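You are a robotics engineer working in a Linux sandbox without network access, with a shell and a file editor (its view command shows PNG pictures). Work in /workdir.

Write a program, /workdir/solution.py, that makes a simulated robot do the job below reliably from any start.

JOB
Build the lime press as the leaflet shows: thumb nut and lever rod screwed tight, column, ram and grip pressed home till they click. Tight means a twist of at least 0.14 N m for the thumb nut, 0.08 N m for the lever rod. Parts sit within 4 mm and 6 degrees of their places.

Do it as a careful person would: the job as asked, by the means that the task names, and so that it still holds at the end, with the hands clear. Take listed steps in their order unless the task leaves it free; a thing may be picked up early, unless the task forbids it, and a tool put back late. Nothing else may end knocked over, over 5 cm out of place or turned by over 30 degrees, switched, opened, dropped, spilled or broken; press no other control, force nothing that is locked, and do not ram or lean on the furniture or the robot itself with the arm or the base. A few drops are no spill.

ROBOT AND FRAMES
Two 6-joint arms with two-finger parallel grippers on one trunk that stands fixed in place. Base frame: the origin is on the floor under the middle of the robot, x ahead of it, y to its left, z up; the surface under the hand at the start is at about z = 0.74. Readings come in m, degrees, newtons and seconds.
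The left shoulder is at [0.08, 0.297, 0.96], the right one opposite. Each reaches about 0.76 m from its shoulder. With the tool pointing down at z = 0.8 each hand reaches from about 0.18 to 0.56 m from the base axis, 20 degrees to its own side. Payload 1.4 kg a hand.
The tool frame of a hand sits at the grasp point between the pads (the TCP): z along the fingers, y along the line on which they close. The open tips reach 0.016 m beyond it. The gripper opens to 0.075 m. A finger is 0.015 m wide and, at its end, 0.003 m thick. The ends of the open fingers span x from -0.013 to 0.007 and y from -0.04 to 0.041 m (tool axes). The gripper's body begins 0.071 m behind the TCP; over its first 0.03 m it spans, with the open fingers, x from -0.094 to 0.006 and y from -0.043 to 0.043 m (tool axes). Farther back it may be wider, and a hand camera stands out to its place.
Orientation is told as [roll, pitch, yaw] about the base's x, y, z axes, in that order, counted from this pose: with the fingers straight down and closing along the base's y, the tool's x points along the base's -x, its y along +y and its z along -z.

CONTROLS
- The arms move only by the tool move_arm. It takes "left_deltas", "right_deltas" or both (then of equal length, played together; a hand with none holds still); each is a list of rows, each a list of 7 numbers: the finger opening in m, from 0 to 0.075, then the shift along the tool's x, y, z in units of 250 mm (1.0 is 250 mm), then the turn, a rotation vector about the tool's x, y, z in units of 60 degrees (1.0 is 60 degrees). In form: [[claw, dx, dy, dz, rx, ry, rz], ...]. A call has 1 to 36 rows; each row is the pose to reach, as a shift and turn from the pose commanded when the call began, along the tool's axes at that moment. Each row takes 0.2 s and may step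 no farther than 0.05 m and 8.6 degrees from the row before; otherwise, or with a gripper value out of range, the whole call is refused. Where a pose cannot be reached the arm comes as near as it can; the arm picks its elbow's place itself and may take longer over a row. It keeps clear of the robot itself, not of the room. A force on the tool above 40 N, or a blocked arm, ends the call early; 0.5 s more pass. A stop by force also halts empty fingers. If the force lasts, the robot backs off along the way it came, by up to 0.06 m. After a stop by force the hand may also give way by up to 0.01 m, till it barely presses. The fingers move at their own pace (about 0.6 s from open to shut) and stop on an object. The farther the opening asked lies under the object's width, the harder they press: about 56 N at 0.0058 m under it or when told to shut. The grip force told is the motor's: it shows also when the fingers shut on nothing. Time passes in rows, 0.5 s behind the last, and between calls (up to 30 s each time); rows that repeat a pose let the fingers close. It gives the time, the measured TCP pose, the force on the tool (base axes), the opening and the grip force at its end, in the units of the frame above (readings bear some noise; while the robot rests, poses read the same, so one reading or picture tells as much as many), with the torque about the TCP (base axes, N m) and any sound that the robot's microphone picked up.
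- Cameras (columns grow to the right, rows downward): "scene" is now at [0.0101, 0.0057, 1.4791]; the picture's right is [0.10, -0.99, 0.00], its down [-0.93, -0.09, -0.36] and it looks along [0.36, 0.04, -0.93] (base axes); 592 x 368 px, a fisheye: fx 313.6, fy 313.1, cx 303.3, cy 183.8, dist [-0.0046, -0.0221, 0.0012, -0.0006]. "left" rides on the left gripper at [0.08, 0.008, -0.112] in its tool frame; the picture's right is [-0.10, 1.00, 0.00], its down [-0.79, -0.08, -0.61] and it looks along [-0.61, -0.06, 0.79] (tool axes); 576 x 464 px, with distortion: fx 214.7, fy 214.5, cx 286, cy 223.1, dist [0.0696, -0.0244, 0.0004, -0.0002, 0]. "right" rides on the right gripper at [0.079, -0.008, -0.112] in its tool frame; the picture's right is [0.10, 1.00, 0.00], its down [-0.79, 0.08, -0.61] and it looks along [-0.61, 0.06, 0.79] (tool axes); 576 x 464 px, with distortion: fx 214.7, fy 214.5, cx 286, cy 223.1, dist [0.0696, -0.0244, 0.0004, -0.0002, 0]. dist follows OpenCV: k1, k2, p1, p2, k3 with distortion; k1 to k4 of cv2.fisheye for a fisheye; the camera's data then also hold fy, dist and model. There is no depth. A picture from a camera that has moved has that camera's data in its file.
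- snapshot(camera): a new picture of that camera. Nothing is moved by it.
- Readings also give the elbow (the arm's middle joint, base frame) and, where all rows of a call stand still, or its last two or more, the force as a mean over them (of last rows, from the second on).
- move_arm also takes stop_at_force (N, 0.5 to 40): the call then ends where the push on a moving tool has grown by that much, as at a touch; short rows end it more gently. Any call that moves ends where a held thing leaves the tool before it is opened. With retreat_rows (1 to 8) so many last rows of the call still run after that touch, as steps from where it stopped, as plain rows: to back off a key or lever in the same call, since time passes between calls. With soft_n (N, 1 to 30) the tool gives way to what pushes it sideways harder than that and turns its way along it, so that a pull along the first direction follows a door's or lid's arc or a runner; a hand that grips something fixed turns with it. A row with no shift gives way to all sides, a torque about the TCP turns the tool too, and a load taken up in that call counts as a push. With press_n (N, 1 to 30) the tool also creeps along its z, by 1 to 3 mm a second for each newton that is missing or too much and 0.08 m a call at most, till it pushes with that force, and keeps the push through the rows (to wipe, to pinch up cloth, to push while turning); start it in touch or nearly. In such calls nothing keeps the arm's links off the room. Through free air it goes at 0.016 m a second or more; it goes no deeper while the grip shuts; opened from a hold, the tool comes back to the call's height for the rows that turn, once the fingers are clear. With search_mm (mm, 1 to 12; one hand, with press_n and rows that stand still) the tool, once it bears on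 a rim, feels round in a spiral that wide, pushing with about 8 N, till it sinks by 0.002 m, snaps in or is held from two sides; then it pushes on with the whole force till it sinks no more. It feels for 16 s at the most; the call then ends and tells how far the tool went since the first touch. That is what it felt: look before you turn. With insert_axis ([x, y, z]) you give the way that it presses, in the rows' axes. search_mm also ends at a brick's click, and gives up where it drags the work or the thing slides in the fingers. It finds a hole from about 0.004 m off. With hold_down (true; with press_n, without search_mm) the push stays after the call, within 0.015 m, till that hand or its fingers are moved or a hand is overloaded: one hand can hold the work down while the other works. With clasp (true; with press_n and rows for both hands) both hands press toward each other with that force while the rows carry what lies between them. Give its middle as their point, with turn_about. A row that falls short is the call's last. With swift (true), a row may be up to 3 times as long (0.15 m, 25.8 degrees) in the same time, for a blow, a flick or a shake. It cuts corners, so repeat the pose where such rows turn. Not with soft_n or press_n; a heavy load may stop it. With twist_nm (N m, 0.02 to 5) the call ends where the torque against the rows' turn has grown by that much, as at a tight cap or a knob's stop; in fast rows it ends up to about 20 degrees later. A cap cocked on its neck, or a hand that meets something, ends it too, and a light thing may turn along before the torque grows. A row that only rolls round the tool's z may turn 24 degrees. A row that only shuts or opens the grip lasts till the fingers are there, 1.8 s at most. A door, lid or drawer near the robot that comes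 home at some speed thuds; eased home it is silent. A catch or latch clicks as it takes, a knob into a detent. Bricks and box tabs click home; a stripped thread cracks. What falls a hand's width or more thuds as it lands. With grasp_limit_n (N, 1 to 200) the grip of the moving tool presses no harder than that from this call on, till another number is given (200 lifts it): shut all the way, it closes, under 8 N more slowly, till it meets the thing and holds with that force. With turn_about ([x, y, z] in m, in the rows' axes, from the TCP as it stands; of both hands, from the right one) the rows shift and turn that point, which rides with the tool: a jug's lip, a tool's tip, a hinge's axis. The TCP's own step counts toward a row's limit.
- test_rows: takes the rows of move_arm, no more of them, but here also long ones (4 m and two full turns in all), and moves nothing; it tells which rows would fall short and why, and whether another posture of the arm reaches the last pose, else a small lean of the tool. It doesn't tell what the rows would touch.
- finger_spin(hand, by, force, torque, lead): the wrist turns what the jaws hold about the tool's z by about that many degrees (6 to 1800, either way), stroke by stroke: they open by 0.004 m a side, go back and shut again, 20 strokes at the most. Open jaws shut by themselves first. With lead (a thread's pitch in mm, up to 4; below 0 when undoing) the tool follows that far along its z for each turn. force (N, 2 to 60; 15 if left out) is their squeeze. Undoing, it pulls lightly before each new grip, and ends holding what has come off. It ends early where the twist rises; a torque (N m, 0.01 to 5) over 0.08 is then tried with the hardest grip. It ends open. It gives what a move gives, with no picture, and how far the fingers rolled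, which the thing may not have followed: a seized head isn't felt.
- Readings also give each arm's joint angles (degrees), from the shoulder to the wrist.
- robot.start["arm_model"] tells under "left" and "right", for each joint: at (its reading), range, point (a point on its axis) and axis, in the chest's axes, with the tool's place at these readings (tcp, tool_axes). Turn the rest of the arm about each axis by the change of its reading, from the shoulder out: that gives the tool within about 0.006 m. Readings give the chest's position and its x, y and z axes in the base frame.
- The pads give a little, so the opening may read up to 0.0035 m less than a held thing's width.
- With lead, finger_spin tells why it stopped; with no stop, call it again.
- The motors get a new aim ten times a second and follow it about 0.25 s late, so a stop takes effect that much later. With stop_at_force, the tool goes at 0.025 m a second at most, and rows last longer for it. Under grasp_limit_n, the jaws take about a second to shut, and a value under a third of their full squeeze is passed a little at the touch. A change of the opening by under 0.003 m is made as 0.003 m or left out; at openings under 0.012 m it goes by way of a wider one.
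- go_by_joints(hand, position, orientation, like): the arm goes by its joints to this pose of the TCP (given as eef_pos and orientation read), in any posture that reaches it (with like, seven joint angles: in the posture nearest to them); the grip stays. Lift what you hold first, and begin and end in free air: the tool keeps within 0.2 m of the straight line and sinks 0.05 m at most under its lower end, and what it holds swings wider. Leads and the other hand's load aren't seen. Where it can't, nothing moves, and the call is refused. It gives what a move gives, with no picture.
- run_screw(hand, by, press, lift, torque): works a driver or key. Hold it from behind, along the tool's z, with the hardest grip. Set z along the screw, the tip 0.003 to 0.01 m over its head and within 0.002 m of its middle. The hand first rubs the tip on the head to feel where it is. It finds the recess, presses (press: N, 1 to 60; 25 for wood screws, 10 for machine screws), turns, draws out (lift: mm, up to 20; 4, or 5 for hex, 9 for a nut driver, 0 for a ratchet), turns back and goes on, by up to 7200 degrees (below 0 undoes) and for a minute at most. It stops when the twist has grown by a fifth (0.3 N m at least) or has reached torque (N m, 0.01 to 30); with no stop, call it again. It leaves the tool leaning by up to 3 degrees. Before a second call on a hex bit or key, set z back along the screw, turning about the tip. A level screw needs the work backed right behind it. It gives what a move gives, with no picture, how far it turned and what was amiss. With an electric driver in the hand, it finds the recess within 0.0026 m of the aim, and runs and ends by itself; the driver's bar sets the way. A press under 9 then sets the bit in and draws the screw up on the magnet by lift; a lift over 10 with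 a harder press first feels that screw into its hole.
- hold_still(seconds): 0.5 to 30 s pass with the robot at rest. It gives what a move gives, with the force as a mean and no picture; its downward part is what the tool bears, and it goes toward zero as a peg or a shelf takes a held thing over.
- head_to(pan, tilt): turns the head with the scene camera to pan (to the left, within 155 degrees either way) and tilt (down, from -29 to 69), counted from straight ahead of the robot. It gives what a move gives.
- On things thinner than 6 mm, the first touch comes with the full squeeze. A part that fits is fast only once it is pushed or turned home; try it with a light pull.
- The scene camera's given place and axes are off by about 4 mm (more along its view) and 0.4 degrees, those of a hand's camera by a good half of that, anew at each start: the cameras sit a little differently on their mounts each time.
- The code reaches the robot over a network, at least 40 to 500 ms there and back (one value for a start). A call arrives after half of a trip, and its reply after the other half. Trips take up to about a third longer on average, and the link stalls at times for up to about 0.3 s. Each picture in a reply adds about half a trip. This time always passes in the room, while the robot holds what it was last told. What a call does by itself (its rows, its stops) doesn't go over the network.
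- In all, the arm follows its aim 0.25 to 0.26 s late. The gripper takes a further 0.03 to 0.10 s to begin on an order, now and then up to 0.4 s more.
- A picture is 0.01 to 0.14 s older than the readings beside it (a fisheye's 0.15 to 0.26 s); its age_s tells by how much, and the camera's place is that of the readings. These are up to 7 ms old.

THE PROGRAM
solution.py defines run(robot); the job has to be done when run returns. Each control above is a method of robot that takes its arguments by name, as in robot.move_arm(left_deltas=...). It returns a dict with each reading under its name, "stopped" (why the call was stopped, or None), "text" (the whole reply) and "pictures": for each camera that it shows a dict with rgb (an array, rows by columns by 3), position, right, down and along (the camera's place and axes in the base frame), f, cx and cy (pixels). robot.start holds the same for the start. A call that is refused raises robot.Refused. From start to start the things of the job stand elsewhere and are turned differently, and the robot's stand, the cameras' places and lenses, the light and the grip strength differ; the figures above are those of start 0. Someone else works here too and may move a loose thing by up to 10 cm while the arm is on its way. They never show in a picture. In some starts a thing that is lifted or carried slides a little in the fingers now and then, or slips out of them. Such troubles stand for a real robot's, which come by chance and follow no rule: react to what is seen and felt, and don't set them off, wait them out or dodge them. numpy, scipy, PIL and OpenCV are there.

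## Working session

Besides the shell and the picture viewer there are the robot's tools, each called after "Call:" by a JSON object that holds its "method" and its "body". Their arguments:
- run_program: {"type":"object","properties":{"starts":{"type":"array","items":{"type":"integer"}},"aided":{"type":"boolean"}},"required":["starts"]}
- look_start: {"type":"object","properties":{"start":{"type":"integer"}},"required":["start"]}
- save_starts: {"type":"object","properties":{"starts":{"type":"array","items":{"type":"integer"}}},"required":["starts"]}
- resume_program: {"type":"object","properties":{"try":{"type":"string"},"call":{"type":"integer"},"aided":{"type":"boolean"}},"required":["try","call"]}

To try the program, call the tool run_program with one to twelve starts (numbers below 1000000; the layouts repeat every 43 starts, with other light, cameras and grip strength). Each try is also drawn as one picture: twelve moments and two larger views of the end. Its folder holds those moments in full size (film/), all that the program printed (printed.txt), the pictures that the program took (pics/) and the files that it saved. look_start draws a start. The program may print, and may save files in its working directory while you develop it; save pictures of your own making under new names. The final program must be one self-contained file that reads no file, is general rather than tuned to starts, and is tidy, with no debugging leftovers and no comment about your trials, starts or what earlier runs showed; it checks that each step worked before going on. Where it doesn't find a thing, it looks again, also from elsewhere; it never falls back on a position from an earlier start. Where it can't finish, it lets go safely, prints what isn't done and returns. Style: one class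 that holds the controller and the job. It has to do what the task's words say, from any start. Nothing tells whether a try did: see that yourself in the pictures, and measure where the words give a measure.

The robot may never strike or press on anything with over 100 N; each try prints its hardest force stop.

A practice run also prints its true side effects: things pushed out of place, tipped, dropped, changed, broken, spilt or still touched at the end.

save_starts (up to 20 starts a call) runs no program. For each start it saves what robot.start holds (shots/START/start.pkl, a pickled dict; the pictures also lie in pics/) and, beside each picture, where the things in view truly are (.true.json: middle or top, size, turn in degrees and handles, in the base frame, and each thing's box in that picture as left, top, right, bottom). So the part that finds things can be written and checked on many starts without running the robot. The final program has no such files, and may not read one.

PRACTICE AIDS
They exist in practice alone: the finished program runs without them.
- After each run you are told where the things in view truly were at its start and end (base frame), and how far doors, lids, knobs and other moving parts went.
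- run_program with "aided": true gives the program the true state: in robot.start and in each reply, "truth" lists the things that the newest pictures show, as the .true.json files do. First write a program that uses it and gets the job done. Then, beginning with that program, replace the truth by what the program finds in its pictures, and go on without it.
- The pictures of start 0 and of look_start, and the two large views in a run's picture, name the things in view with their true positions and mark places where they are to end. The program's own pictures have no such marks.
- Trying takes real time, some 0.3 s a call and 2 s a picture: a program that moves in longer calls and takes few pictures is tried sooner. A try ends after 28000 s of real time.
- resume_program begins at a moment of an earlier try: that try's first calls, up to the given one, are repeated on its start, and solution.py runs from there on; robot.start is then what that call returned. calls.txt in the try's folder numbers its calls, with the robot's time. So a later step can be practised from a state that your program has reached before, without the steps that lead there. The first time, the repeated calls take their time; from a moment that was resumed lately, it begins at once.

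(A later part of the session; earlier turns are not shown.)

```bash
cd /workdir; for r in 35 39 37; do echo "# $r"; sed -n '/exiled grip/,$p' runs/039_start$r/log.txt | grep -v "allow a turn\|== state" | grep "###\|---\|part\|found\|!!!\|SKEW\|put down" | cut -c1-150 | head -30; done; grep -B3 -A2 "!!!.*\(no clear\|cannot reach\)" runs/039_start33/log.txt | cut -c1-170
```

```text
# 35
# 39
# 37
   press 0 73 [-126.6 -274.6 -230.6 -67.0 68.4 69.7] F [0.7, 0.1, 0.0] w 0.0192
   put down 75 grip
--- column  right (2, 45, 0) score 5.0 stop None cpu 0.2 t 216.7
!!! trouble 75 no clear way for the right arm
== state trouble 75 t 216.7
--- column  right (2, 45, 0) score 5.0 stop None cpu 0.2 t 216.7
--
--- grip  right (1, 78, 0) score 1.8 stop None cpu 1.1 t 2694.8
   part 1209 grip error [-0.9 0.6 -0.4] -> [-0.4 0.0 -0.5] P79/30 gr53/91 P79/30 gr49/84
   HOLD 1220 1 grip slid [2.0 0.3 10.4 -0.3 -8.2 -0.0] error [-1.8 0.8 -9.5] 87 ba80/31 gr61/66 worth 0.54
!!! trouble 1220 the right arm cannot reach that far
== state trouble 1220 t 2723.6
   load 1225  est [-12.7 -10.3 80.1 -2.7 2.6 2.4] true [-11.0 -9.0 80.8] yaw -19 tilt 3 ba52/15 ba51/263 gr46/66 gr84/64 ro56/55 ro43/105 worth 0.67
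```

```bash
cd /workdir; ls; ls dev src bak runs | head -150; wc -l src/*
```

```text
__pycache__
bak
dev
pics
runs
shots
solution.py
src
start0
tmp
bak:
src_023
src_026
src_027
src_028
src_029
src_030
src_031
src_032
src_033
src_034
src_035
src_036
src_039
src_e42
src_spare

dev:
build.sh
core.py
devbot.py
e1.py
e2.py
e3.py
e31.py
e32.py
e33.py
e34.py
e35.py
e36.py
e37.py
e38.py
e39.py
e4.py
e40.py
e41.py
e42.py
e43.py
e44.py
e45.py
e46.py
e47.py
e48.py
e49.py
e5.py
e50.py
e6.py
e7.py
e_tmp.py
ed.py
final.sh
g1.py
g2.py
g3.py
g4.py
g5.py
g6.py
g7.py
g8.py
g9.py
geo.py
h1.py
h2.py
h3.py
h4.py
k1.py
k2.py
k3.py
k4.py
k5.py
k6.py
k7.py
kin.py
lathe.py
lg.sh
lib0.py
m2.py
m3.py
m4.py
m5.py
m_base.py
m_base2.py
m_hold.py
m_parts.py
mc.py
mc2.py
mc3.py
mc4.py
mc5.py
mc6.py
mc7.py
metro.py
off.py
p1.py
p2.py
p3.py
p4.py
p5.py
r1.py
r10.py
r11.py
r12.py
r13.py
r14.py
r15.py
r16.py
r17.py
r18.py
r19.py
r2.py
r20.py
r21.py
r22.py
r23.py
r24.py
r25.py
r26.py
r27.py
r28.py
r29.py
r3.py
r30.py
r31.py
r32.py
r4.py
r5.py
r6.py
r7.py
r8.py
r9.py
s0.py
s1.py
s2.py
s3.py
s4.py
s5.py
sw.py
t1.py
t2.py
t3.py
t4.py
t5.py
t6.py
t7.py
t8.py
tr.py
v1.py
v10.py
v11.py
v12.py
   189 src/a_geo.py
   312 src/b_shapes.py
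   316 src/c_vision.py
   504 src/d_job.py
   219 src/e_find.py
   674 src/e_job.py
     4 src/z_run.py
  2218 total
```

```bash
cd /workdir; cat src/e_find.py
```

```text
    # -------------------------------------------------------------- finding things

    def overview(self, pan=0):
        """A picture of the table from the head, with the arms blocked out."""
        if abs(self.reply["head pan, tilt"] - np.array([pan, 58])).max() > 1:
            self.take_reply(self.robot.head_to(pan=pan, tilt=58))
            self.take_reply(self.robot.hold_still(seconds=0.5))
        view = make_view(self.robot.snapshot(camera="scene")["pictures"]["scene"])
        for arm in self.arms.values():
            block_out_hand(view, self.tool(arm), self.width(arm))
        return view

    def traces(self, view, name):
        """The open table in a picture, and the patches of a thing's material on it that nothing else explains."""
        known, material = set(self.things) - set(self.group(name)) - self.lost, MATERIAL[name]
        shown = open_table(view, self.bench, [*self.bodies(known), (TRUNK, np.eye(4))])
        if shown.mean() < 0.03:
            return 0 * shown, []
        masks = materials(view, self.bench)
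        if name in self.handled:
            distinct = masks[material] & ((material != "steel") | ~masks["black"])
            shown |= distinct & open_table(view, self.bench,
                                           [*self.bodies(known - BACKDROPS[material]), (TRUNK, np.eye(4))])
        return shown, patches(masks[material] & shown)

    def stands(self, name):
        """The things that a fallen part may rest against."""
        return self.bodies({"base", "holder"} - self.lost if name in PARTS else ())

    def is_on_table(self, name, T):
        """Whether a thing at this pose rests on nothing but the table."""
        points = apply(T, SHAPES[name].skin)
        return points[:, 2].min() < TABLE + 7 * MM and least_gap(points[None], 0, self.stands(name))[0] > 4 * MM

    def guesses(self, view, name):
        """The poses in which a thing best explains its traces; if it was handled, toppled ones too."""
        form, symmetry = SHAPES[name], PARTS[name].symmetry if name in PARTS else 1
        rests = resting_poses(form, symmetry)
        usual = rests[name == "grip"]
        rests = rests if name in self.handled else [usual]
        (shown, traces), found = self.traces(view, name), []
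        for patch, rest in itertools.product(traces, rests):
            span = 360 if abs(rest[2, 2]) < 0.99 else 360 // symmetry if symmetry else 1
            odds = UPTURNED.get(name, 0) * (rest[2, 2] < -0.5) - 0.1 * (rest is not usual)
            trials = [(*overlay(view, patch, shown, form, upright(0, 0, 0, yaw * DEG) @ rest, MATERIAL[name]), yaw)
                      for yaw in range(0, span, 10)]
            for _ in range(3 if rest is usual else 12):
                overlap, T, yaw = max(trials, key=lambda trial: trial[0], default=(0, None, 0))
                if overlap + odds > 0.25 and (name != "holder" or T[:3, 0] @ (T - self.bench)[:3, 3] > 0):
                    found.append(Record(overlap=overlap + odds, odds=odds, pose=T))
                    leaning = propped(form, T, view.pose[:3, 3], self.stands(name)) if name in self.handled else None
                    if leaning is not None:
                        found.append(Record(overlap=overlap + odds, odds=odds - 0.1, pose=leaning))
                trials = [trial for trial in trials if abs(wrap(trial[2] - yaw, span)) > 25]
        return sorted(found, key=lambda guess: -guess.overlap)[:12 * len(rests)]

    def resting_doubt(self, name, T, mm):
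        """Covariance for a thing that can only shift and turn on the table, or else lean where it rests."""
        spins = name not in PARTS or PARTS[name].symmetry or abs(T[2, 2]) < 0.99
        rise, lean = (0.1, 0.01) if self.is_on_table(name, T) else (0.7 * mm, mm)
        return spread(np.array([mm, mm, rise]), np.array([lean, lean, 1.5 * mm if spins else 0.01]))

    def confirm(self, name, T, views):
        """Refines a pose in the hand pictures that show it best; gives it with the share of its edges found."""
        form, others = SHAPES[name], self.bodies(set(self.things) - set(self.group(name)))
        rays = [view.pose[:3, 3] - apply(T, form.middle) for view in views]
        worth = [len(visible_edges(view, [(form, T)], others)) * abs(ray[2]) ** 0.5 / norm(ray) ** 1.5
                 for view, ray in zip(views, rays)]
        cov, shares = self.resting_doubt(name, T, 6), []
        for k in np.argsort(worth)[::-1][:4]:
            frame, prior = pose(apply(T, form.middle)), cov + spread(1.3, 0.1)
            bodies = [(SHAPES[each], T @ at) for each, at in self.group(name).items()]
            seen = fit(views[k], bodies, frame, prior, others)
            if seen.count >= 30:
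                gain = cov @ np.linalg.inv(prior)
                T = nudged(T, frame, gain @ seen.step)
                cov = cov - gain @ (prior - np.linalg.inv(seen.info + np.linalg.inv(prior))) @ gain.T
                shares.append(seen.share)
        return Record(pose=T, share=sum(shares) / max(len(shares), min(2, len(views))))

    def best_guess(self, name, guesses, views):
        """The guess that edges and traces in the hand pictures bear out best; its pose is None if none is good."""
        best, form, material = Record(score=0.6, pose=None, sure=False), SHAPES[name], MATERIAL[name]
        traces = [(view, *self.traces(view, name)) for view in views]
        for guess in guesses if views else ():
            seen = self.confirm(name, guess.pose, views)
            cover = np.clip(coverage(traces, form, seen.pose, material), min(guess.overlap, 0.6), 0.9)
            seen.score = seen.share + 0.5 * cover + 0.3 * guess.odds
            seen.sure = seen.share + 0.5 * cover > SURE[material]
            points = apply(seen.pose, form.skin)
            gap = points[:, 2].min() - TABLE
            if gap < 7 * MM:
                gap = min(gap, least_gap(points[None], 0, self.stands(name))[0])
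            if seen.score > best.score and seen.share > 0.22 and cover > 0.35 and gap > -5 * MM:
                best = seen
        return best

    def group(self, name):
        """The things that move along with this one, and their places on it."""
        return {name: np.eye(4), **{"holder": self.racked, "base": self.built}.get(name, {})}

    def carrier(self, name):
        return "holder" if name in self.racked else name

    def lose(self, name, why):
        """Notes that a thing has to be searched for; gives the trouble to raise."""
        self.lost.add(self.carrier(name))
        return Trouble(why)

    def note(self, name, T):
        """Records where a thing is, if that is known."""
        if T is not None:
            self.things.update({each: T @ at for each, at in self.group(name).items()})

    def survey(self):
        """Finds the base, calibrates both arms on it and finds all the parts."""
        for arm in self.arms.values():
            self.find_fingers(arm, self.robot.start["pictures"][arm.side])
            self.anchor(arm)
            self.slide(arm, tool_pose((*self.tool(arm)[:2, 3], 1.05), 0, 30 * DEG), 0.03)
        for arm in self.arms.values():
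            self.park(arm)
        for pan in (0, 15, -15):
            view = self.overview(pan)
            base = find_base(view)
            if base is not None:
                break
        else:
            raise Trouble("the base is nowhere to be seen")
        self.bench = self.things["base"] = base
        self.note("leaflet", find_leaflet(view, base))
        for guess in self.guesses(view, "holder")[:1]:
            self.note("holder", guess.pose)
        self.clutter, pictures = [(NEIGHBOURS, base), (shape([box(400, 450, 0, 40, 140, 40)]), base)], []
        for arm in self.arms.values():
            pictures += self.calibrate(arm)
            self.park(arm)
        view = self.overview(pan)
        for name in LOOSE:
            best = self.best_guess(name, self.guesses(view, name), pictures)
            self.note(name, best.pose)
            if not best.sure:
                self.persist(self.search, name)
        self.clutter.pop()

    def peek(self, point):
        """Pictures of a point from each free hand that gets there."""
        views = []
        for arm in (arm for arm in self.arms.values() if not arm.held):
            choices = self.viewpoints(arm, point, (0.24, 0.3, 0.38), (-15, 0, 15, 30, 45, 60))
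            eyes = (self.tool(arm, choices) @ arm.mount)[:, :3, 3] - point if len(choices) else np.zeros((0, 3))
            for k in np.argsort(-eyes[:, 2] / norm(eyes) ** 2)[:3]:
                try:
                    arm.opening = OPEN
                    self.travel(arm, self.tool(arm, choices[k]))
                except Trouble:
                    continue
                views.append(self.look(arm))
                self.park(arm)
                break
        return views

    def haunts(self, name, unlikely):
        """Where a lost thing may be apart from the bare table: at its last place, in the holder or in its seat."""
        places = [self.things[name]] if name in self.things else []
        if name in IN_HOLDER:
            places.append(self.things["holder"] @ IN_HOLDER[name])
        if unlikely and name in PARTS and len(self.built) == list(PARTS).index(name):
            places.append(self.dropped_in(name))
        return [Record(overlap=0.4 if self.is_on_table(name, T) else 0.55, odds=0, pose=T) for T in places]

    def search(self, name):
        """Looks for a thing from the head, then from near by at each likely spot, and at last all over the table."""
        for arm in self.arms.values():
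            self.park(arm)
        best, middle = self.best_guess(name, [], []), SHAPES[name].middle
        for pan in (0, 12, -12):
            guesses, spots = self.guesses(self.overview(pan), name), []
            guesses = sorted(guesses + self.haunts(name, pan != 0), key=lambda guess: -guess.overlap)
            sweep = apply(self.bench, [(x, 0.3 * np.sign(pan), 0) for x in (0.12, -0.1)])
            for k, spot in enumerate([*(apply(guess.pose, middle) for guess in guesses), *sweep]):
                if best.sure or len(spots) > 5 or k >= len(guesses) and best.pose is not None:
                    break
                if any(norm(spot - other) < 0.08 for other in spots):
                    continue
                spots.append(spot)
                views = self.peek(spot)
                near = guesses + [guess for view in views for guess in self.guesses(view, name)]
                near = [guess for guess in near if norm(apply(guess.pose, middle) - spot) < 0.18]
                best = max(best, self.best_guess(name, near, views), key=lambda guess: guess.score)
            if best.pose is not None:
                break
        else:
            self.lost |= {each for each in LOOSE if MATERIAL[each] == MATERIAL[name]} - set(self.built)
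            raise Trouble(f"the {name} is nowhere to be seen")
        self.note(name, best.pose)
        self.lost.discard(name)
        if name in IN_HOLDER and norm((self.things["holder"] @ IN_HOLDER[name] - best.pose)[:3, 3]) < 0.012:
            self.racked[name] = inv(self.things["holder"]) @ best.pose

    def sight_part(self, arm, name):
        """Measures a resting part, and the hand against it, from close by."""
        view, loose = self.look(arm), self.carrier(name)
        T, tries = self.things[loose], []
        frame = pose(apply(T, SHAPES[loose].middle))
        doubts = {loose: self.resting_doubt(loose, T, 4) + spread(np.array([0, 0, 1.5]), 0.3)}
        play = spread(np.array([1, 1, 0.3]), 1.5 if name in self.handled else 0.3)
        doubts.setdefault(name, carried(play, inv(frame) @ self.things[name]))
        for turn in (0, 30, -30) if name == "sleeve" else (0, 180) if tilt_of(T) > 1 else (0,):
            self.note(loose, nudged(T, frame, np.r_[np.zeros(5), turn * DEG]))
            tries.append(self.measure([view], frame, doubts))
            tries[-1].odds = -0.08 * (turn == 180)
        self.note(loose, T)
        witness = loose if tries[0].fits[loose][0].count > 60 else name
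        seen = max(tries, key=lambda seen: seen.fits[witness][0].share + seen.odds)
        if seen.fits[witness][0].share < RECOGNISED[MATERIAL[witness]]:
            raise self.lose(name, f"the {loose} is not where it was")
        self.believe(seen.places)
```

```bash
cd /workdir; cat src/e_job.py
```

```text
    # -------------------------------------------------------------- choosing how to hold a part

    def holds(self, name):
        """The ways to hold a part, each with the tool's pose in the part's frame; a lying part takes shallow ones."""
        spec, found, lying = PARTS[name], [], tilt_of(self.things[name]) > 0.3
        grasps = [(*each[:5], depth * MM) for each in spec.grasps for depth in (9, 12.5)] if lying else spec.grasps
        for (k, (x, y, z, floor, width, depth)), pitch, azimuth in itertools.product(
                enumerate(grasps), PITCHES + FROM_BELOW * int(lying), range(0, 360, 90 if spec.symmetry else 15)):
            tool = tool_pose((x, y, z), azimuth * DEG, pitch * DEG) @ pose((MM, 0, -depth))
            tool[2, 3] += max(0, floor - apply(tool, finger_slices(0)[0, 0])[:, 2].min())
            if fits_in_hand(SHAPES[name], tool, width + 0.002):
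                found.append(Record(tool=tool, square=tool, width=width, opening=min(OPEN, width + 0.02),
                                    kind=(k, pitch, azimuth if spec.symmetry == 1 else 0), cost=0.05 * k + 4 * abs(x)))
        return found + (self.end_holds(name) if lying else [])

    def end_holds(self, name):
        """The ways to hold a short part by its two ends, which serve to move it on the table."""
        length, symmetry, found = SHAPES[name].size[2], PARTS[name].symmetry, []
        for side, azimuth in itertools.product((90, -90), range(0, 360, 15)):
            tool = upright(0, 0, length / 2, azimuth * DEG) @ pose(rot=rotation((side * DEG, 0, 0)))
            tool = tool @ pose((MM, 0, -10 * MM))
            if length < 0.06 and fits_in_hand(SHAPES[name], tool, length + 0.002):
                found.append(Record(tool=tool, square=tool, width=length, opening=min(OPEN, length + 0.02),
                                    kind=(side, symmetry and azimuth % (360 // symmetry)), cost=0.5))
        return found

    def askew(self, name, holds, skews):
        """The holds with the tool tilted and turned; the part lines up with the fingers as they shut."""
        up, found = self.things[name][2, :3], []
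        holds = [hold for hold in holds if abs(up @ hold.tool[:3, 1]) < 0.45 and up @ hold.tool[:3, 2] < 0.3]
        for hold, (tilt, turn) in itertools.product(holds, skews):
            pivot, size = apply(hold.tool, (0, 0, 8 * MM)), np.hypot(1.5 * tilt, turn)
            skew = rotation(turn * DEG * up) @ rotation(tilt * DEG * np.cross(up, hold.tool[:3, 1]))
            grasp = Record(**vars(hold))
            grasp.tool, grasp.cost = pose(pivot, skew) @ pose(-pivot) @ hold.tool, hold.cost + size / 20
            grasp.opening = min(OPEN, hold.opening + 0.4 * MM * size)
            if fits_in_hand(SHAPES[name], grasp.tool, grasp.opening - 0.008):
                found.append(grasp)
        return found

    def rate(self, arm, name, holds, place, lift):
        """How well each hold can reach a part at this place from above; minus infinity if it cannot."""
        tools = np.repeat(place @ np.reshape([hold.tool for hold in holds], (-1, 1, 4, 4)), 4, 1)
        tools = raised(tools, lift * np.array([0, 0.3, 0.6, 1]))
        sensible = (np.abs(tools[:, 0, 2, 1]) < 0.45) & (tools[:, 0, 2, 2] < 0.3)
        room, scores = np.full((2, len(holds)), -np.inf)
        room[sensible] = leeway(self.solve(arm, tools[sensible])).min(1)
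        for opening in {hold.opening for hold in holds}:
            good = (room > 3 * DEG) & np.array([hold.opening == opening for hold in holds])
            if good.any():
                q = self.solve(arm, tools[good])
                gap = self.clearance(arm, q.reshape(-1, 6), opening, without=[name], table=False, alone=True)
                gap = gap.reshape(-1, 4).min(1)
                centres, radii = self.balls(arm, q[:, 0], OPEN)
                over = centres[..., 2] - TABLE - np.where(radii > 7.5 * MM, 8 * MM, MM) - radii
                cramped = np.maximum(3 * MM - gap, -2 * over.min(1)) / MM
                worth = np.minimum(room[good] / (25 * DEG), 1) + np.minimum(gap / 0.02, 1)
                scores[good] = np.select([cramped < 0, cramped < 6], [worth, worth - 3 - 0.5 * cramped], -np.inf)
        lean = np.arctan2(-tools[:, 0, 2, 0], -tools[:, 0, 2, 2]) / DEG
        for side, tool in self.mishaps:
            alike = np.einsum("nij,ij->n", tools[:, 0, :3, :3], tool[:3, :3]) > 1 + 2 * np.cos(25 * DEG)
            scores -= 0.5 * (side == arm.side) * alike * (norm(tools[:, 0, :3, 3] - tool[:3, 3]) < 0.1)
        return scores - np.abs(lean - 25) / 90 - 2 * np.abs(tools[:, 0, 2, 1]) - [hold.cost for hold in holds]

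    def seat(self, name):
        """Where a part belongs, given where its mate has come to sit."""
        spec = PARTS[name]
        if spec.mate not in self.built:
            return self.things["base"] @ spec.seat
        return self.things[spec.mate] @ inv(PARTS[spec.mate].seat) @ spec.seat

    def dropped_in(self, name):
        """Where a part comes to rest if it is let go in its mate."""
        return self.seat(name) @ pose((PARTS[name].catch * (not self.snapped) + max(0, self.unscrewed[name])) * UP)

    def ratings(self, name, holds, place, lift=LIFT):
        return [self.rate(arm, name, holds, place, lift) for arm in self.arms.values()]

    def pair(self, grasps, takes, holds, gives):
        """The best arm for a move and its holds at both ends, from their ratings."""
        best = Record(score=-np.inf, stop=None)
        for arm, first, second in zip(self.arms.values(), takes, gives):
            best_of_kind = {holds[k].kind: k for k in np.argsort(second)}
            for take in np.flatnonzero(np.isfinite(first)):
                give = best_of_kind[grasps[take].kind]
                score = first[take] + second[give] + min(first[take], second[give])
                if score > best.score:
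                    best = Record(score=score, stop=None, arm=arm, take=grasps[take], give=holds[give])
        return best

    def free_spots(self, name):
        """Places on the table with room around them, the best first."""
        base = self.things["base"]
        spots = bench_grid(self.bench, 0.03)[2:-2, 2:-2].reshape(-1, 3) + 0.005 * UP
        spots = spots[(spots[:, 0] > 0.27) & (spots[:, 0] < 0.52)]
        bodies = self.bodies(set(self.things) - {name}) + self.clutter
        room = np.min([distance(form.solids, apply(inv(T), spots)) for form, T in bodies], 0)
        worth = np.minimum(room, 0.14) - 0.15 * norm(spots[:, :2] - (0.36, np.clip(base[1, 3], -0.05, 0.05)))
        chosen = []
        for k in np.argsort(-worth):
            if room[k] > norm(SHAPES[name].size[:2]) / 2 + 0.015 and all(norm(spots[k] - s) > 0.08 for s in chosen):
                chosen.append(spots[k])
        return chosen[:8]

    def lift(self, name):
        """How far a part has to rise to be well clear of what it stands in."""
        return 0.045 + SOCKETS[name] if name in self.racked else LIFT

    def foreseen(self, name, holds, place, lift=LIFT):
        """The ratings of holds as they will be at a part's turn, with the parts before it built in."""
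        things = self.things
        before = itertools.takewhile(lambda other: other != name, PARTS)
        self.things = {**things, **{other: self.seat(other) for other in before if other not in self.built}}
        ratings = self.ratings(name, holds, place, lift)
        self.things = things
        return ratings

    def stops(self, name):
        """Poses on the table in which to let go of a part, with those that it tips into: as it is, or more upright."""
        form, symmetry, source = SHAPES[name], PARTS[name].symmetry, self.things[name]
        downs = [(-source[2, :3], -source[2, :3])]
        for rest in resting_poses(form, symmetry)[name in (*IN_HOLDER, "grip"):]:
            if 0.3 < tilt_of(source) - tilt_of(rest) < 3:
                downs += [(down, -rest[2, :3]) for down in slants(form, -rest[2, :3], -source[2, :3])]
        turns = range(0, 360 if tilt_of(source) > 0.3 else 360 // symmetry if symmetry else 1, 30)
        places = [upright(*spot[:2], 0, turn * DEG) for spot in self.free_spots(name) for turn in turns]
        return [Record(pose=T @ laid(form, down), rest=T @ laid(form, rest), cost=1.5 + 4 * norm(down - rest))
                for T in places for down, rest in downs]

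    def onward(self, name, holds, gives):
        """The ratings of holds at the seat, raised for those that reach a stop from where it can be reached."""
        ratings = [gives]
        for stop in self.stops(name):
            score = self.pair(holds, self.foreseen(name, holds, stop.rest), holds, gives).score - stop.cost
            if np.isfinite(score):
                ratings.append(np.minimum(self.ratings(name, holds, stop.pose), score / 2) - 1.2)
        return np.max(ratings, 0)

    def way(self, name, grasps, takes, holds, gives, best):
        """The best move, or a better one that leads to a stop on the table."""
        kinds = {grasps[k].kind for k in np.nonzero(np.isfinite(takes))[1]}
        usable = [hold for hold in holds if hold.kind in kinds]
        for stop in self.stops(name) if best.score < 2.6 and usable and name not in self.racked else ():
            first = self.pair(grasps, takes, usable, self.ratings(name, usable, stop.pose))
            if first.score + 1 - stop.cost > best.score:
                then = self.pair(holds, self.foreseen(name, holds, stop.rest), holds, gives)
                first.score, first.stop = min(first.score + 1, then.score) - stop.cost, stop
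                best = max(best, first, key=lambda way: way.score)
        return best

    def plan(self, name, early=False):
        """How to move a part next: to its seat, or else to a place on the table from where that can be done.

        early plans for a part whose turn has not come, and gives None if it can stay where it is till then.
        """
        holds, source = self.holds(name), self.things[name]
        gives = self.foreseen(name, holds, self.seat(name), PARTS[name].clear + 0.025)
        if name == "column":  # It can slide far in the fingers, so height to spare is worth having.
            gives = np.maximum(np.array(gives) - 0.6, self.ratings(name, holds, self.seat(name), 0.105))
        for skews in (SKEWS[:1], SKEWS):
            grasps = self.askew(name, holds, skews)
            takes = self.foreseen(name, grasps, source, self.lift(name))
            direct = self.pair(grasps, takes, holds, gives)
            if early and np.max(takes, initial=0) > 1:
                return None
            if early:
                best = self.way(name, grasps, self.ratings(name, grasps, source), holds, gives, direct)
                return best if best.stop and best.score > POOR else None
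            best = self.way(name, grasps, takes, holds, gives, direct)
            if best.score > POOR or name in self.racked:
                return best
        return self.way(name, grasps, takes, holds, self.onward(name, holds, gives), best)

    # -------------------------------------------------------------- taking a part

    def grasp(self, arm, name, hold):
        """Comes down on a part from above and shuts the fingers on it."""
        goal = self.things[name] @ hold.tool
        self.handled.add(name)
        self.slide(arm, raised(goal, LIFT - 0.01))
        self.slide(arm, raised(goal, MM), learn=True)
        self.settle(arm, goal, within=0.8 * MM)
        if self.strain(arm) > TOUCH and norm((self.tool(arm) - goal)[:3, 3]) > 3.5 * MM:
            raise self.lose(name, f"the fingers do not get round the {name}")
        self.set_fingers(arm, 0.0, grasp_limit_n=PARTS[name].squeeze)
        if abs(self.width(arm) - hold.width + MM) > 4.5 * MM:
            if self.width(arm) < 3 * MM and name not in self.racked:
                del self.things[name]
            raise self.lose(name, f"the fingers missed the {name}")
        source = self.things.pop(name)
        taken = twist(untwist(inv(self.tool(arm)) @ goal) * [1, 0, 1, 0, 1, 0]) @ inv(hold.square)
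        arm.held = Record(name=name, pose=taken, taken=taken, cov=IN_HAND, width=self.width(arm), source=source,
                          posture=arm.q, lift=self.lift(name), racked=self.racked.pop(name, None), troubles=0)
        deep = PARTS[name].entry - 4 * MM
        arm.held.entered = self.is_over_seat(arm) and self.height(arm) < deep > 8 * MM

    def take(self, name, plan):
        """Picks a part up as planned; does not if a close look shows it elsewhere, or if it slides in the fingers."""
        arm, expected = plan.arm, self.things[name] @ plan.take.tool
        self.park(self.other(arm))
        arm.opening = plan.take.opening
        self.travel(arm, raised(expected, LIFT))
        self.sight_part(arm, name)
        change = untwist(inv(expected) @ self.things[name] @ plan.take.tool)
        if norm(change[:3]) > 12 * MM or norm(change[3:]) > 7 * DEG:
            return False
        self.grasp(arm, name, plan.take)
        held = arm.held
        if held.entered:
            return True
        held.pose = held.taken = held.taken @ plan.take.square @ inv(plan.give.tool)
        self.raise_load(arm, held.source[2, 3] + held.lift)
        if held.racked is None and norm((held.pose - held.taken)[:3, 3]) > 0.012:
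            self.put_back(arm)
            return False
        return True

    def raise_load(self, arm, level):
        """Lifts the held part straight up till a look shows it at this level."""
        for _ in range(3):
            rise = level - (self.tool(arm) @ arm.held.pose)[2, 3]
            if rise < 0.01:
                break
            self.slide(arm, raised(self.tool(arm), rise), learn=True)
            seen = self.check_hold(arm, [self.look(arm)], {})
            if seen.slid:
                arm.held.pose, arm.held.cov = seen.pose, 0.3 * SLID
        arm.held.width = self.width(arm)

    def check_hold(self, arm, views, doubts, touching=False):
        """Measures the held part as it was and as if it had slid in the fingers; gives the likeliest result."""
        held, tool = arm.held, self.tool(arm)
        name, before, trust = held.name, held.pose, 0.1 / len(views)
        sinking = tool[:3, :3].T @ -UP * (1, 0, 1)
        guesses = [(before, held.cov + 0.15 * IN_HAND, trust), (held.taken, IN_HAND, 0.6 * trust)]
        guesses += [(shifted(before, depth * sinking), SLID, 0) for depth in np.arange(0, 0.05, 0.008)
                    if is_pinched(SHAPES[name], shifted(before, (depth - 4 * MM) * sinking), self.width(arm))]
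        results = []
        for held.pose, cov, bonus in guesses:
            seen = self.measure(views, tool, {name: cov, **doubts}, arm if touching else None)
            seen.pose, seen.slid = inv(seen.places[arm.side]) @ seen.places[name], not bonus
            results.append(seen)
            seen.worth = np.mean([(this.share + this.across) / 2 * min(1, 1.3 * this.count / max(first.count, 1))
                                  for this, first in zip(seen.fits[name], results[0].fits[name])])
< truncated lines 246-379 >
..., arm, aside, radius, force=2.5):
        """Spirals out and back with a light push, so that a part that stands on a rim finds the opening."""
        tool = shifted(self.over_seat(arm, min(PARTS[arm.held.name].entry, self.height(arm))), aside)
        turn = np.linspace(0, 1, 28)[1:]
        reach = radius * np.minimum(0.3 + turn, 6 * (1 - turn))
        path = self.solve(arm, np.array([shifted(tool, r * np.array([np.cos(a), np.sin(a), 0]))
                                         for r, a in zip(reach, 6 * np.pi * turn)]))
        self.drive(arm, path, self.push(arm, force, arm.q))

    def sinks(self, arm):
        """Whether a light push takes the held part well into a deep mate."""
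        spec = PARTS[arm.held.name]
        if spec.entry - spec.thread < 0.012:
            return False
        if spec.entry - self.height(arm) < 4 * MM:
            self.press(arm, 3.5)
        return spec.entry - self.height(arm) > 5.5 * MM

    def has_entered(self, arm, depth):
        """Whether a look shows the held part this deep in the mouth of its mate."""
        trim = arm.trim
        self.sight_load(arm, touching=True)
        entered = PARTS[arm.held.name].entry - self.height(arm) > depth
        arm.trim = arm.trim if entered else trim
        return entered

    def enter(self, arm):
        """Feels the held part into the mouth of its mate; a shallow one that stays high is left to sink by itself."""
        spec = PARTS[arm.held.name]
        for attempt in range(7):
            aside = np.r_[self.random.normal(0, 0.4 * MM * max(0, attempt - 1), 2), 0]
            self.probe(arm, aside)
            if self.sinks(arm):
                return
            if spec.entry < 0.012 and self.has_entered(arm, 3 * MM):
                return
            self.stir(arm, aside, (3 + min(attempt, 2)) * MM)
            if self.sinks(arm) or self.has_entered(arm, 2 * MM if attempt and spec.entry < 0.012 else 3 * MM):
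                return
            self.slide(arm, self.over_seat(arm, spec.entry + 6 * MM), 0.004)
            self.sight_load(arm)
        if spec.entry > 0.012:
            raise Trouble(f"the {arm.held.name} does not find its way in")
        self.probe(arm, 0)

    def choose_turn(self, arm):
        """Of the ways in which the held part fits its seat, settles on the one that the arm now reaches best."""
        held, spec = arm.held, PARTS[arm.held.name]
        turns = [upright(0, 0, 0, a * DEG) for a in range(0, 360, 360 // spec.symmetry if spec.symmetry else 15)]
        holds = [Record(tool=inv(held.pose @ T), opening=min(OPEN, held.width + 0.02), cost=0) for T in turns]
        turn = turns[np.argmax(self.rate(arm, held.name, holds, self.seat(held.name), spec.clear + 0.025))]
        held.pose, held.taken = held.pose @ turn, held.taken @ turn

    def bring(self, arm):
        """Carries the held part over its mate and measures both."""
        spec = PARTS[arm.held.name]
        self.choose_turn(arm)
        self.travel(arm, self.over_seat(arm, spec.clear + 0.025))
        for _ in range(3):
            self.watch(self.other(arm), apply(self.seat(arm.held.name), (spec.clear + 0.015) * UP))
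            if self.sight_load(arm):
                break
        else:
            raise Trouble(f"the {arm.held.name} does not show in the hand as it should")
        self.slide(arm, self.over_seat(arm, spec.clear + 0.009), 0.005, learn=True)
        self.sight_load(arm)
        if spec.clear > spec.entry:
            self.slide(arm, self.over_seat(arm, spec.entry + 0.006), 0.005)

    def lower(self, arm):
        """Slides the entered part down to its seat, its catch or its thread, easing it where it sticks."""
        spec, force = PARTS[arm.held.name], 1.5
        rest = spec.catch + spec.thread
        for _ in range(16):
            height = self.height(arm)
            if height < rest + (1.5 if force < 5 else 4) * MM:
                return
            if force > 7:
                self.sight_load(arm, touching=True)
                self.slide(arm, self.over_seat(arm, max(rest, self.height(arm)) + 2 * MM), 0.004)
                self.stir(arm, 0, 2.5 * MM, 3.5)
                force = 3
                continue
            goal = max(rest, height - (0.012 if spec.entry - height < 0.025 else 0.03))
            self.slide(arm, self.over_seat(arm, goal), 0.006, push=self.push(arm, force, arm.q))
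            force += 0.6 * max(0, self.height(arm) - goal) / MM
        if rest or self.height(arm) > 0.02:
            raise Trouble(f"the {arm.held.name} does not slide down")

    def centre(self, arm):
        """Brings a lowered part that has much play in its mate onto the axis of the press."""
        place = self.things["base"] @ PARTS[arm.held.name].seat @ pose(2 * MM * UP)
        for _ in range(4):
            self.slide(arm, place @ inv(arm.held.pose), 0.004)
            self.settle(arm, place @ inv(arm.held.pose), place[:3, 3])
            self.sight_load(arm)
            if norm((self.tool(arm) @ arm.held.pose - place)[:2, 3]) < MM:
                return

    def click(self, arm):
        """Presses the held part home, harder each time, till it snaps in."""
        self.set_fingers(arm, 0.0, grasp_limit_n=200)
        for force in (9, 14, 19, 24, 30):
            if self.snapped:
                break
            self.press(arm, force)
        self.press(arm, 0)
        if not self.snapped:
            raise Trouble(f"the {arm.held.name} does not click")

    # -------------------------------------------------------------- screwing

    def swung(self, arm, angles, height):
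        """Joint angles with the held part over its seat, turned about its axis by each of these angles."""
        seat = self.seat(arm.held.name)
        return self.solve(arm, np.array([seat @ upright(0, 0, height, a) @ inv(arm.held.pose) for a in angles]))

    def swing_room(self, arm):
        """How far the hand can turn with the part to either side."""
        angles = np.arange(-70, 71, 5) * DEG
        q = self.swung(arm, angles, 0.002)
        good = leeway(q) > 8 * DEG
        good[good] = self.clearance(arm, q[good], arm.held.width + 0.014, without=["column", "gear head"]) > 0.006
        middle = len(angles) // 2
        below, above = np.argmin(np.r_[good[middle - 1::-1], False]), np.argmin(np.r_[good[middle + 1:], False])
        return angles[middle - below], angles[middle + above]

    def turn_of(self, arm):
        return yaw_of(inv(self.seat(arm.held.name)) @ self.tool(arm) @ arm.held.pose)

    def swing(self, arm, goal, force=0):
        """Turns the hand about the part's axis; gives the twist that it feels against tightening."""
        start, height = self.turn_of(arm), max(0, self.unscrewed[arm.held.name])
        path = self.swung(arm, np.linspace(start, goal, 2 + int(abs(goal - start) / (6 * DEG)))[1:], height)
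        self.drive(arm, path, np.array([self.push(arm, force, q) for q in path]))
        return self.reply[arm.side + "_moment"][2]

    def regrip(self, arm, angle, squeeze):
        """Lets go of a screw, turns back and takes it anew."""
        self.set_fingers(arm, arm.held.width + 0.014)
        self.swing(arm, angle)
        goal = self.tool(arm, self.swung(arm, [angle], max(0, self.unscrewed[arm.held.name]))[0])
        if norm(self.tool(arm)[:3, 3] - goal[:3, 3]) > 2 * MM:
            bias = arm.bias.copy()
            self.settle(arm, goal, within=1.2 * MM)
            arm.bias = bias
        self.set_fingers(arm, 0.0, grasp_limit_n=squeeze)
        if abs(self.width(arm) - arm.held.width) > 3.5 * MM:
            raise Trouble(f"the fingers lost the {arm.held.name}")

    def wind(self, arm, goal):
        """Turns the gripped screw on, with a light push till its thread has taken; gives the twist felt."""
        name, start = arm.held.name, self.turn_of(arm)
        felt = self.swing(arm, goal, 1.5 * (PARTS[name].thread - self.unscrewed[name] < LEAD * np.pi))
        self.unscrewed[name] -= LEAD * (start - self.turn_of(arm))
        return felt

    def screw(self, arm):
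        """Runs the entered part down its thread stroke by stroke, near the end in small steps, till it is tight."""
        name, spec = arm.held.name, PARTS[arm.held.name]
        low, high = self.swing_room(arm)
        idle, felt = [IDLE_TWIST] * 3, [0] * 25
        self.unscrewed[name] = max(self.unscrewed[name], 0)
        while self.unscrewed[name] > -6 * np.pi * LEAD:
            rising, strokes_end = felt[-1] > 0.07, self.unscrewed[name] / LEAD - (high - low)
            if self.turn_of(arm) < low + 3 * DEG:
                self.regrip(arm, high, 200 if rising or strokes_end < 70 * DEG else 25)
            step = 3 * DEG if rising else 8 * DEG if strokes_end < 50 * DEG else np.pi
            felt.append(self.wind(arm, max(low, self.turn_of(arm) - step)) - np.median(idle))
            if not rising and felt[-1] < 0.07:
                idle.append(felt[-1] + np.median(idle))
            if min(felt[-2:]) > 2.5 * spec.tight or np.percentile(felt[-25:], 10) > spec.tight:
                print(f"The {name} is tight at {felt[-1]:.2f} N m.")
                return
        raise Trouble(f"the {name} does not get tight")

    # -------------------------------------------------------------- building

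    def is_seated(self, arm, name):
        """Measures a part that was let go on the press and tells whether it sits in its place."""
        spec, form, seat = PARTS[name], SHAPES[name], self.things["base"] @ PARTS[name].seat
        doubt = spread(np.array([1.5, 1.5, 2.5]), np.array([3.5, 3.5, 1 if spec.symmetry else 0.01]))
        for attempt in range(3):
            for watcher in (arm, self.other(arm)) if attempt else ():
                self.watch(watcher, apply(seat, form.middle))
            views, tries = self.pictures(arm), []
            for self.things[name] in (seat, self.things[name]):
                tries.append(self.measure(views, seat, {name: doubt}))
            seen = max(tries, key=lambda seen: sum(each.share for each in seen.fits[name]))
            off = apply(seen.places[name], form.skin) - apply(seat, form.skin)
            centred = norm(off.mean(0)[:2]) < (2.4 if name == "dome" else 5) * MM
            if name in seen.found and centred and abs(off[:, 2].max()) < 3.5 * MM:
                self.believe({**seen.places, name: self.within_play(name, seen.places[name])})
                return True
        self.things[name] = shifted(seat, np.maximum(off.mean(0), (-1, -1, 0)))
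        return False

    def install(self, name):
        """Brings a part into its seat, makes it fast if it clicks or screws, and lets go."""
        spec = PARTS[name]
        if "base" in self.lost:
            self.search("base")
        arm = next((arm for arm in self.arms.values() if arm.held), None) or self.fetch(name)
        if not arm.held.entered:
            self.bring(arm)
            self.enter(arm)
            arm.held.entered = True
        self.lower(arm)
        if name == "dome":
            self.centre(arm)
        if spec.catch:
            self.click(arm)
        if spec.thread:
            self.screw(arm)
        self.release(arm, self.tool(arm) @ arm.held.pose, 0.05)
        if not self.is_seated(arm, name):
            if not (spec.catch or spec.thread):
                raise Trouble(f"the {name} does not sit in its place")
            self.things[name] = self.seat(name)
        self.built[name], self.snapped = inv(self.things["base"]) @ self.things[name], False

    def check_grip(self, arm):
        """Shuts the fingers on what they should hold; opens them if that is gone, or if they hold nothing."""
        held = arm.held
        if held:
            self.set_fingers(arm, 0.0, grasp_limit_n=PARTS[held.name].squeeze)
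        if held and self.width(arm) < min(held.width / 2, 7 * MM):
            self.things[held.name] = self.dropped_in(held.name) if self.is_over_seat(arm) else held.source
            arm.held = None
            if not held.entered:
                self.lost.add(held.name)
        if not arm.held and not arm.opening:
            self.set_fingers(arm, min(OPEN, (held.width if held else self.width(arm)) + 0.02))

    def recover(self, arm):
        """Brings an arm into a safe state after trouble; after the second with one hold, it gives that hold up."""
        self.mishaps.append((arm.side, self.tool(arm)))
        self.check_grip(arm)
        held = arm.held
        if held:
            held.troubles += 1
        if held and held.entered:
            with contextlib.suppress(Trouble):
                self.sight_load(arm, touching=True)
            spec, height = PARTS[held.name], self.height(arm)
            if "base" in self.lost or held.troubles > 1 and height < spec.catch + spec.thread + 4 * MM:
                self.release(arm, self.dropped_in(held.name))
            elif held.troubles > 2 and height < spec.entry - 8 * MM:
                self.release(arm, self.tool(arm) @ held.pose)
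            elif held.troubles > 1:
                self.slide(arm, self.over_seat(arm, spec.clear + 0.02), 0.006)
                held.entered = False
            return
        if self.clearance(arm, arm.q[None], load=self.load(arm))[0] < 0.012 or self.strain(arm) > TOUCH:
            self.back_off(arm, 0.045)
        if held and held.troubles > 1 and held.racked is None:
            self.put_back(arm)
            self.lost.add(held.name)

    def persist(self, step, *arguments):
        """Tries a step several times, putting things in order after each failure."""
        for tries_left in range(7, -1, -1):
            try:
                return step(*arguments)
            except Exception as trouble:
                if not tries_left:
                    raise
                print("Trouble:", trouble)
                for arm in self.arms.values():
                        self.recover(arm)

    def leave(self, arm):
        """Lets go of what the hand still holds, where it cannot fall, and clears the way."""
        self.check_grip(arm)
        if arm.held and arm.held.entered:
            self.release(arm, self.tool(arm) @ arm.held.pose)
        elif arm.held:
            self.put_back(arm)
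        self.park(arm)

    def build(self):
        """Does the whole job, or tells what is left of it."""
        try:
            self.survey()
            for name in PARTS:
                if name not in self.racked:
                    self.persist(self.fetch, name, True)
            for name in PARTS:
                self.persist(self.install, name)
            print("The press is built.")
        except Exception as trouble:
            print(f"Giving up, because {trouble}. Not fitted:", ", ".join(n for n in PARTS if n not in self.built))
        for arm in self.arms.values():
                self.persist(self.leave, arm)
```

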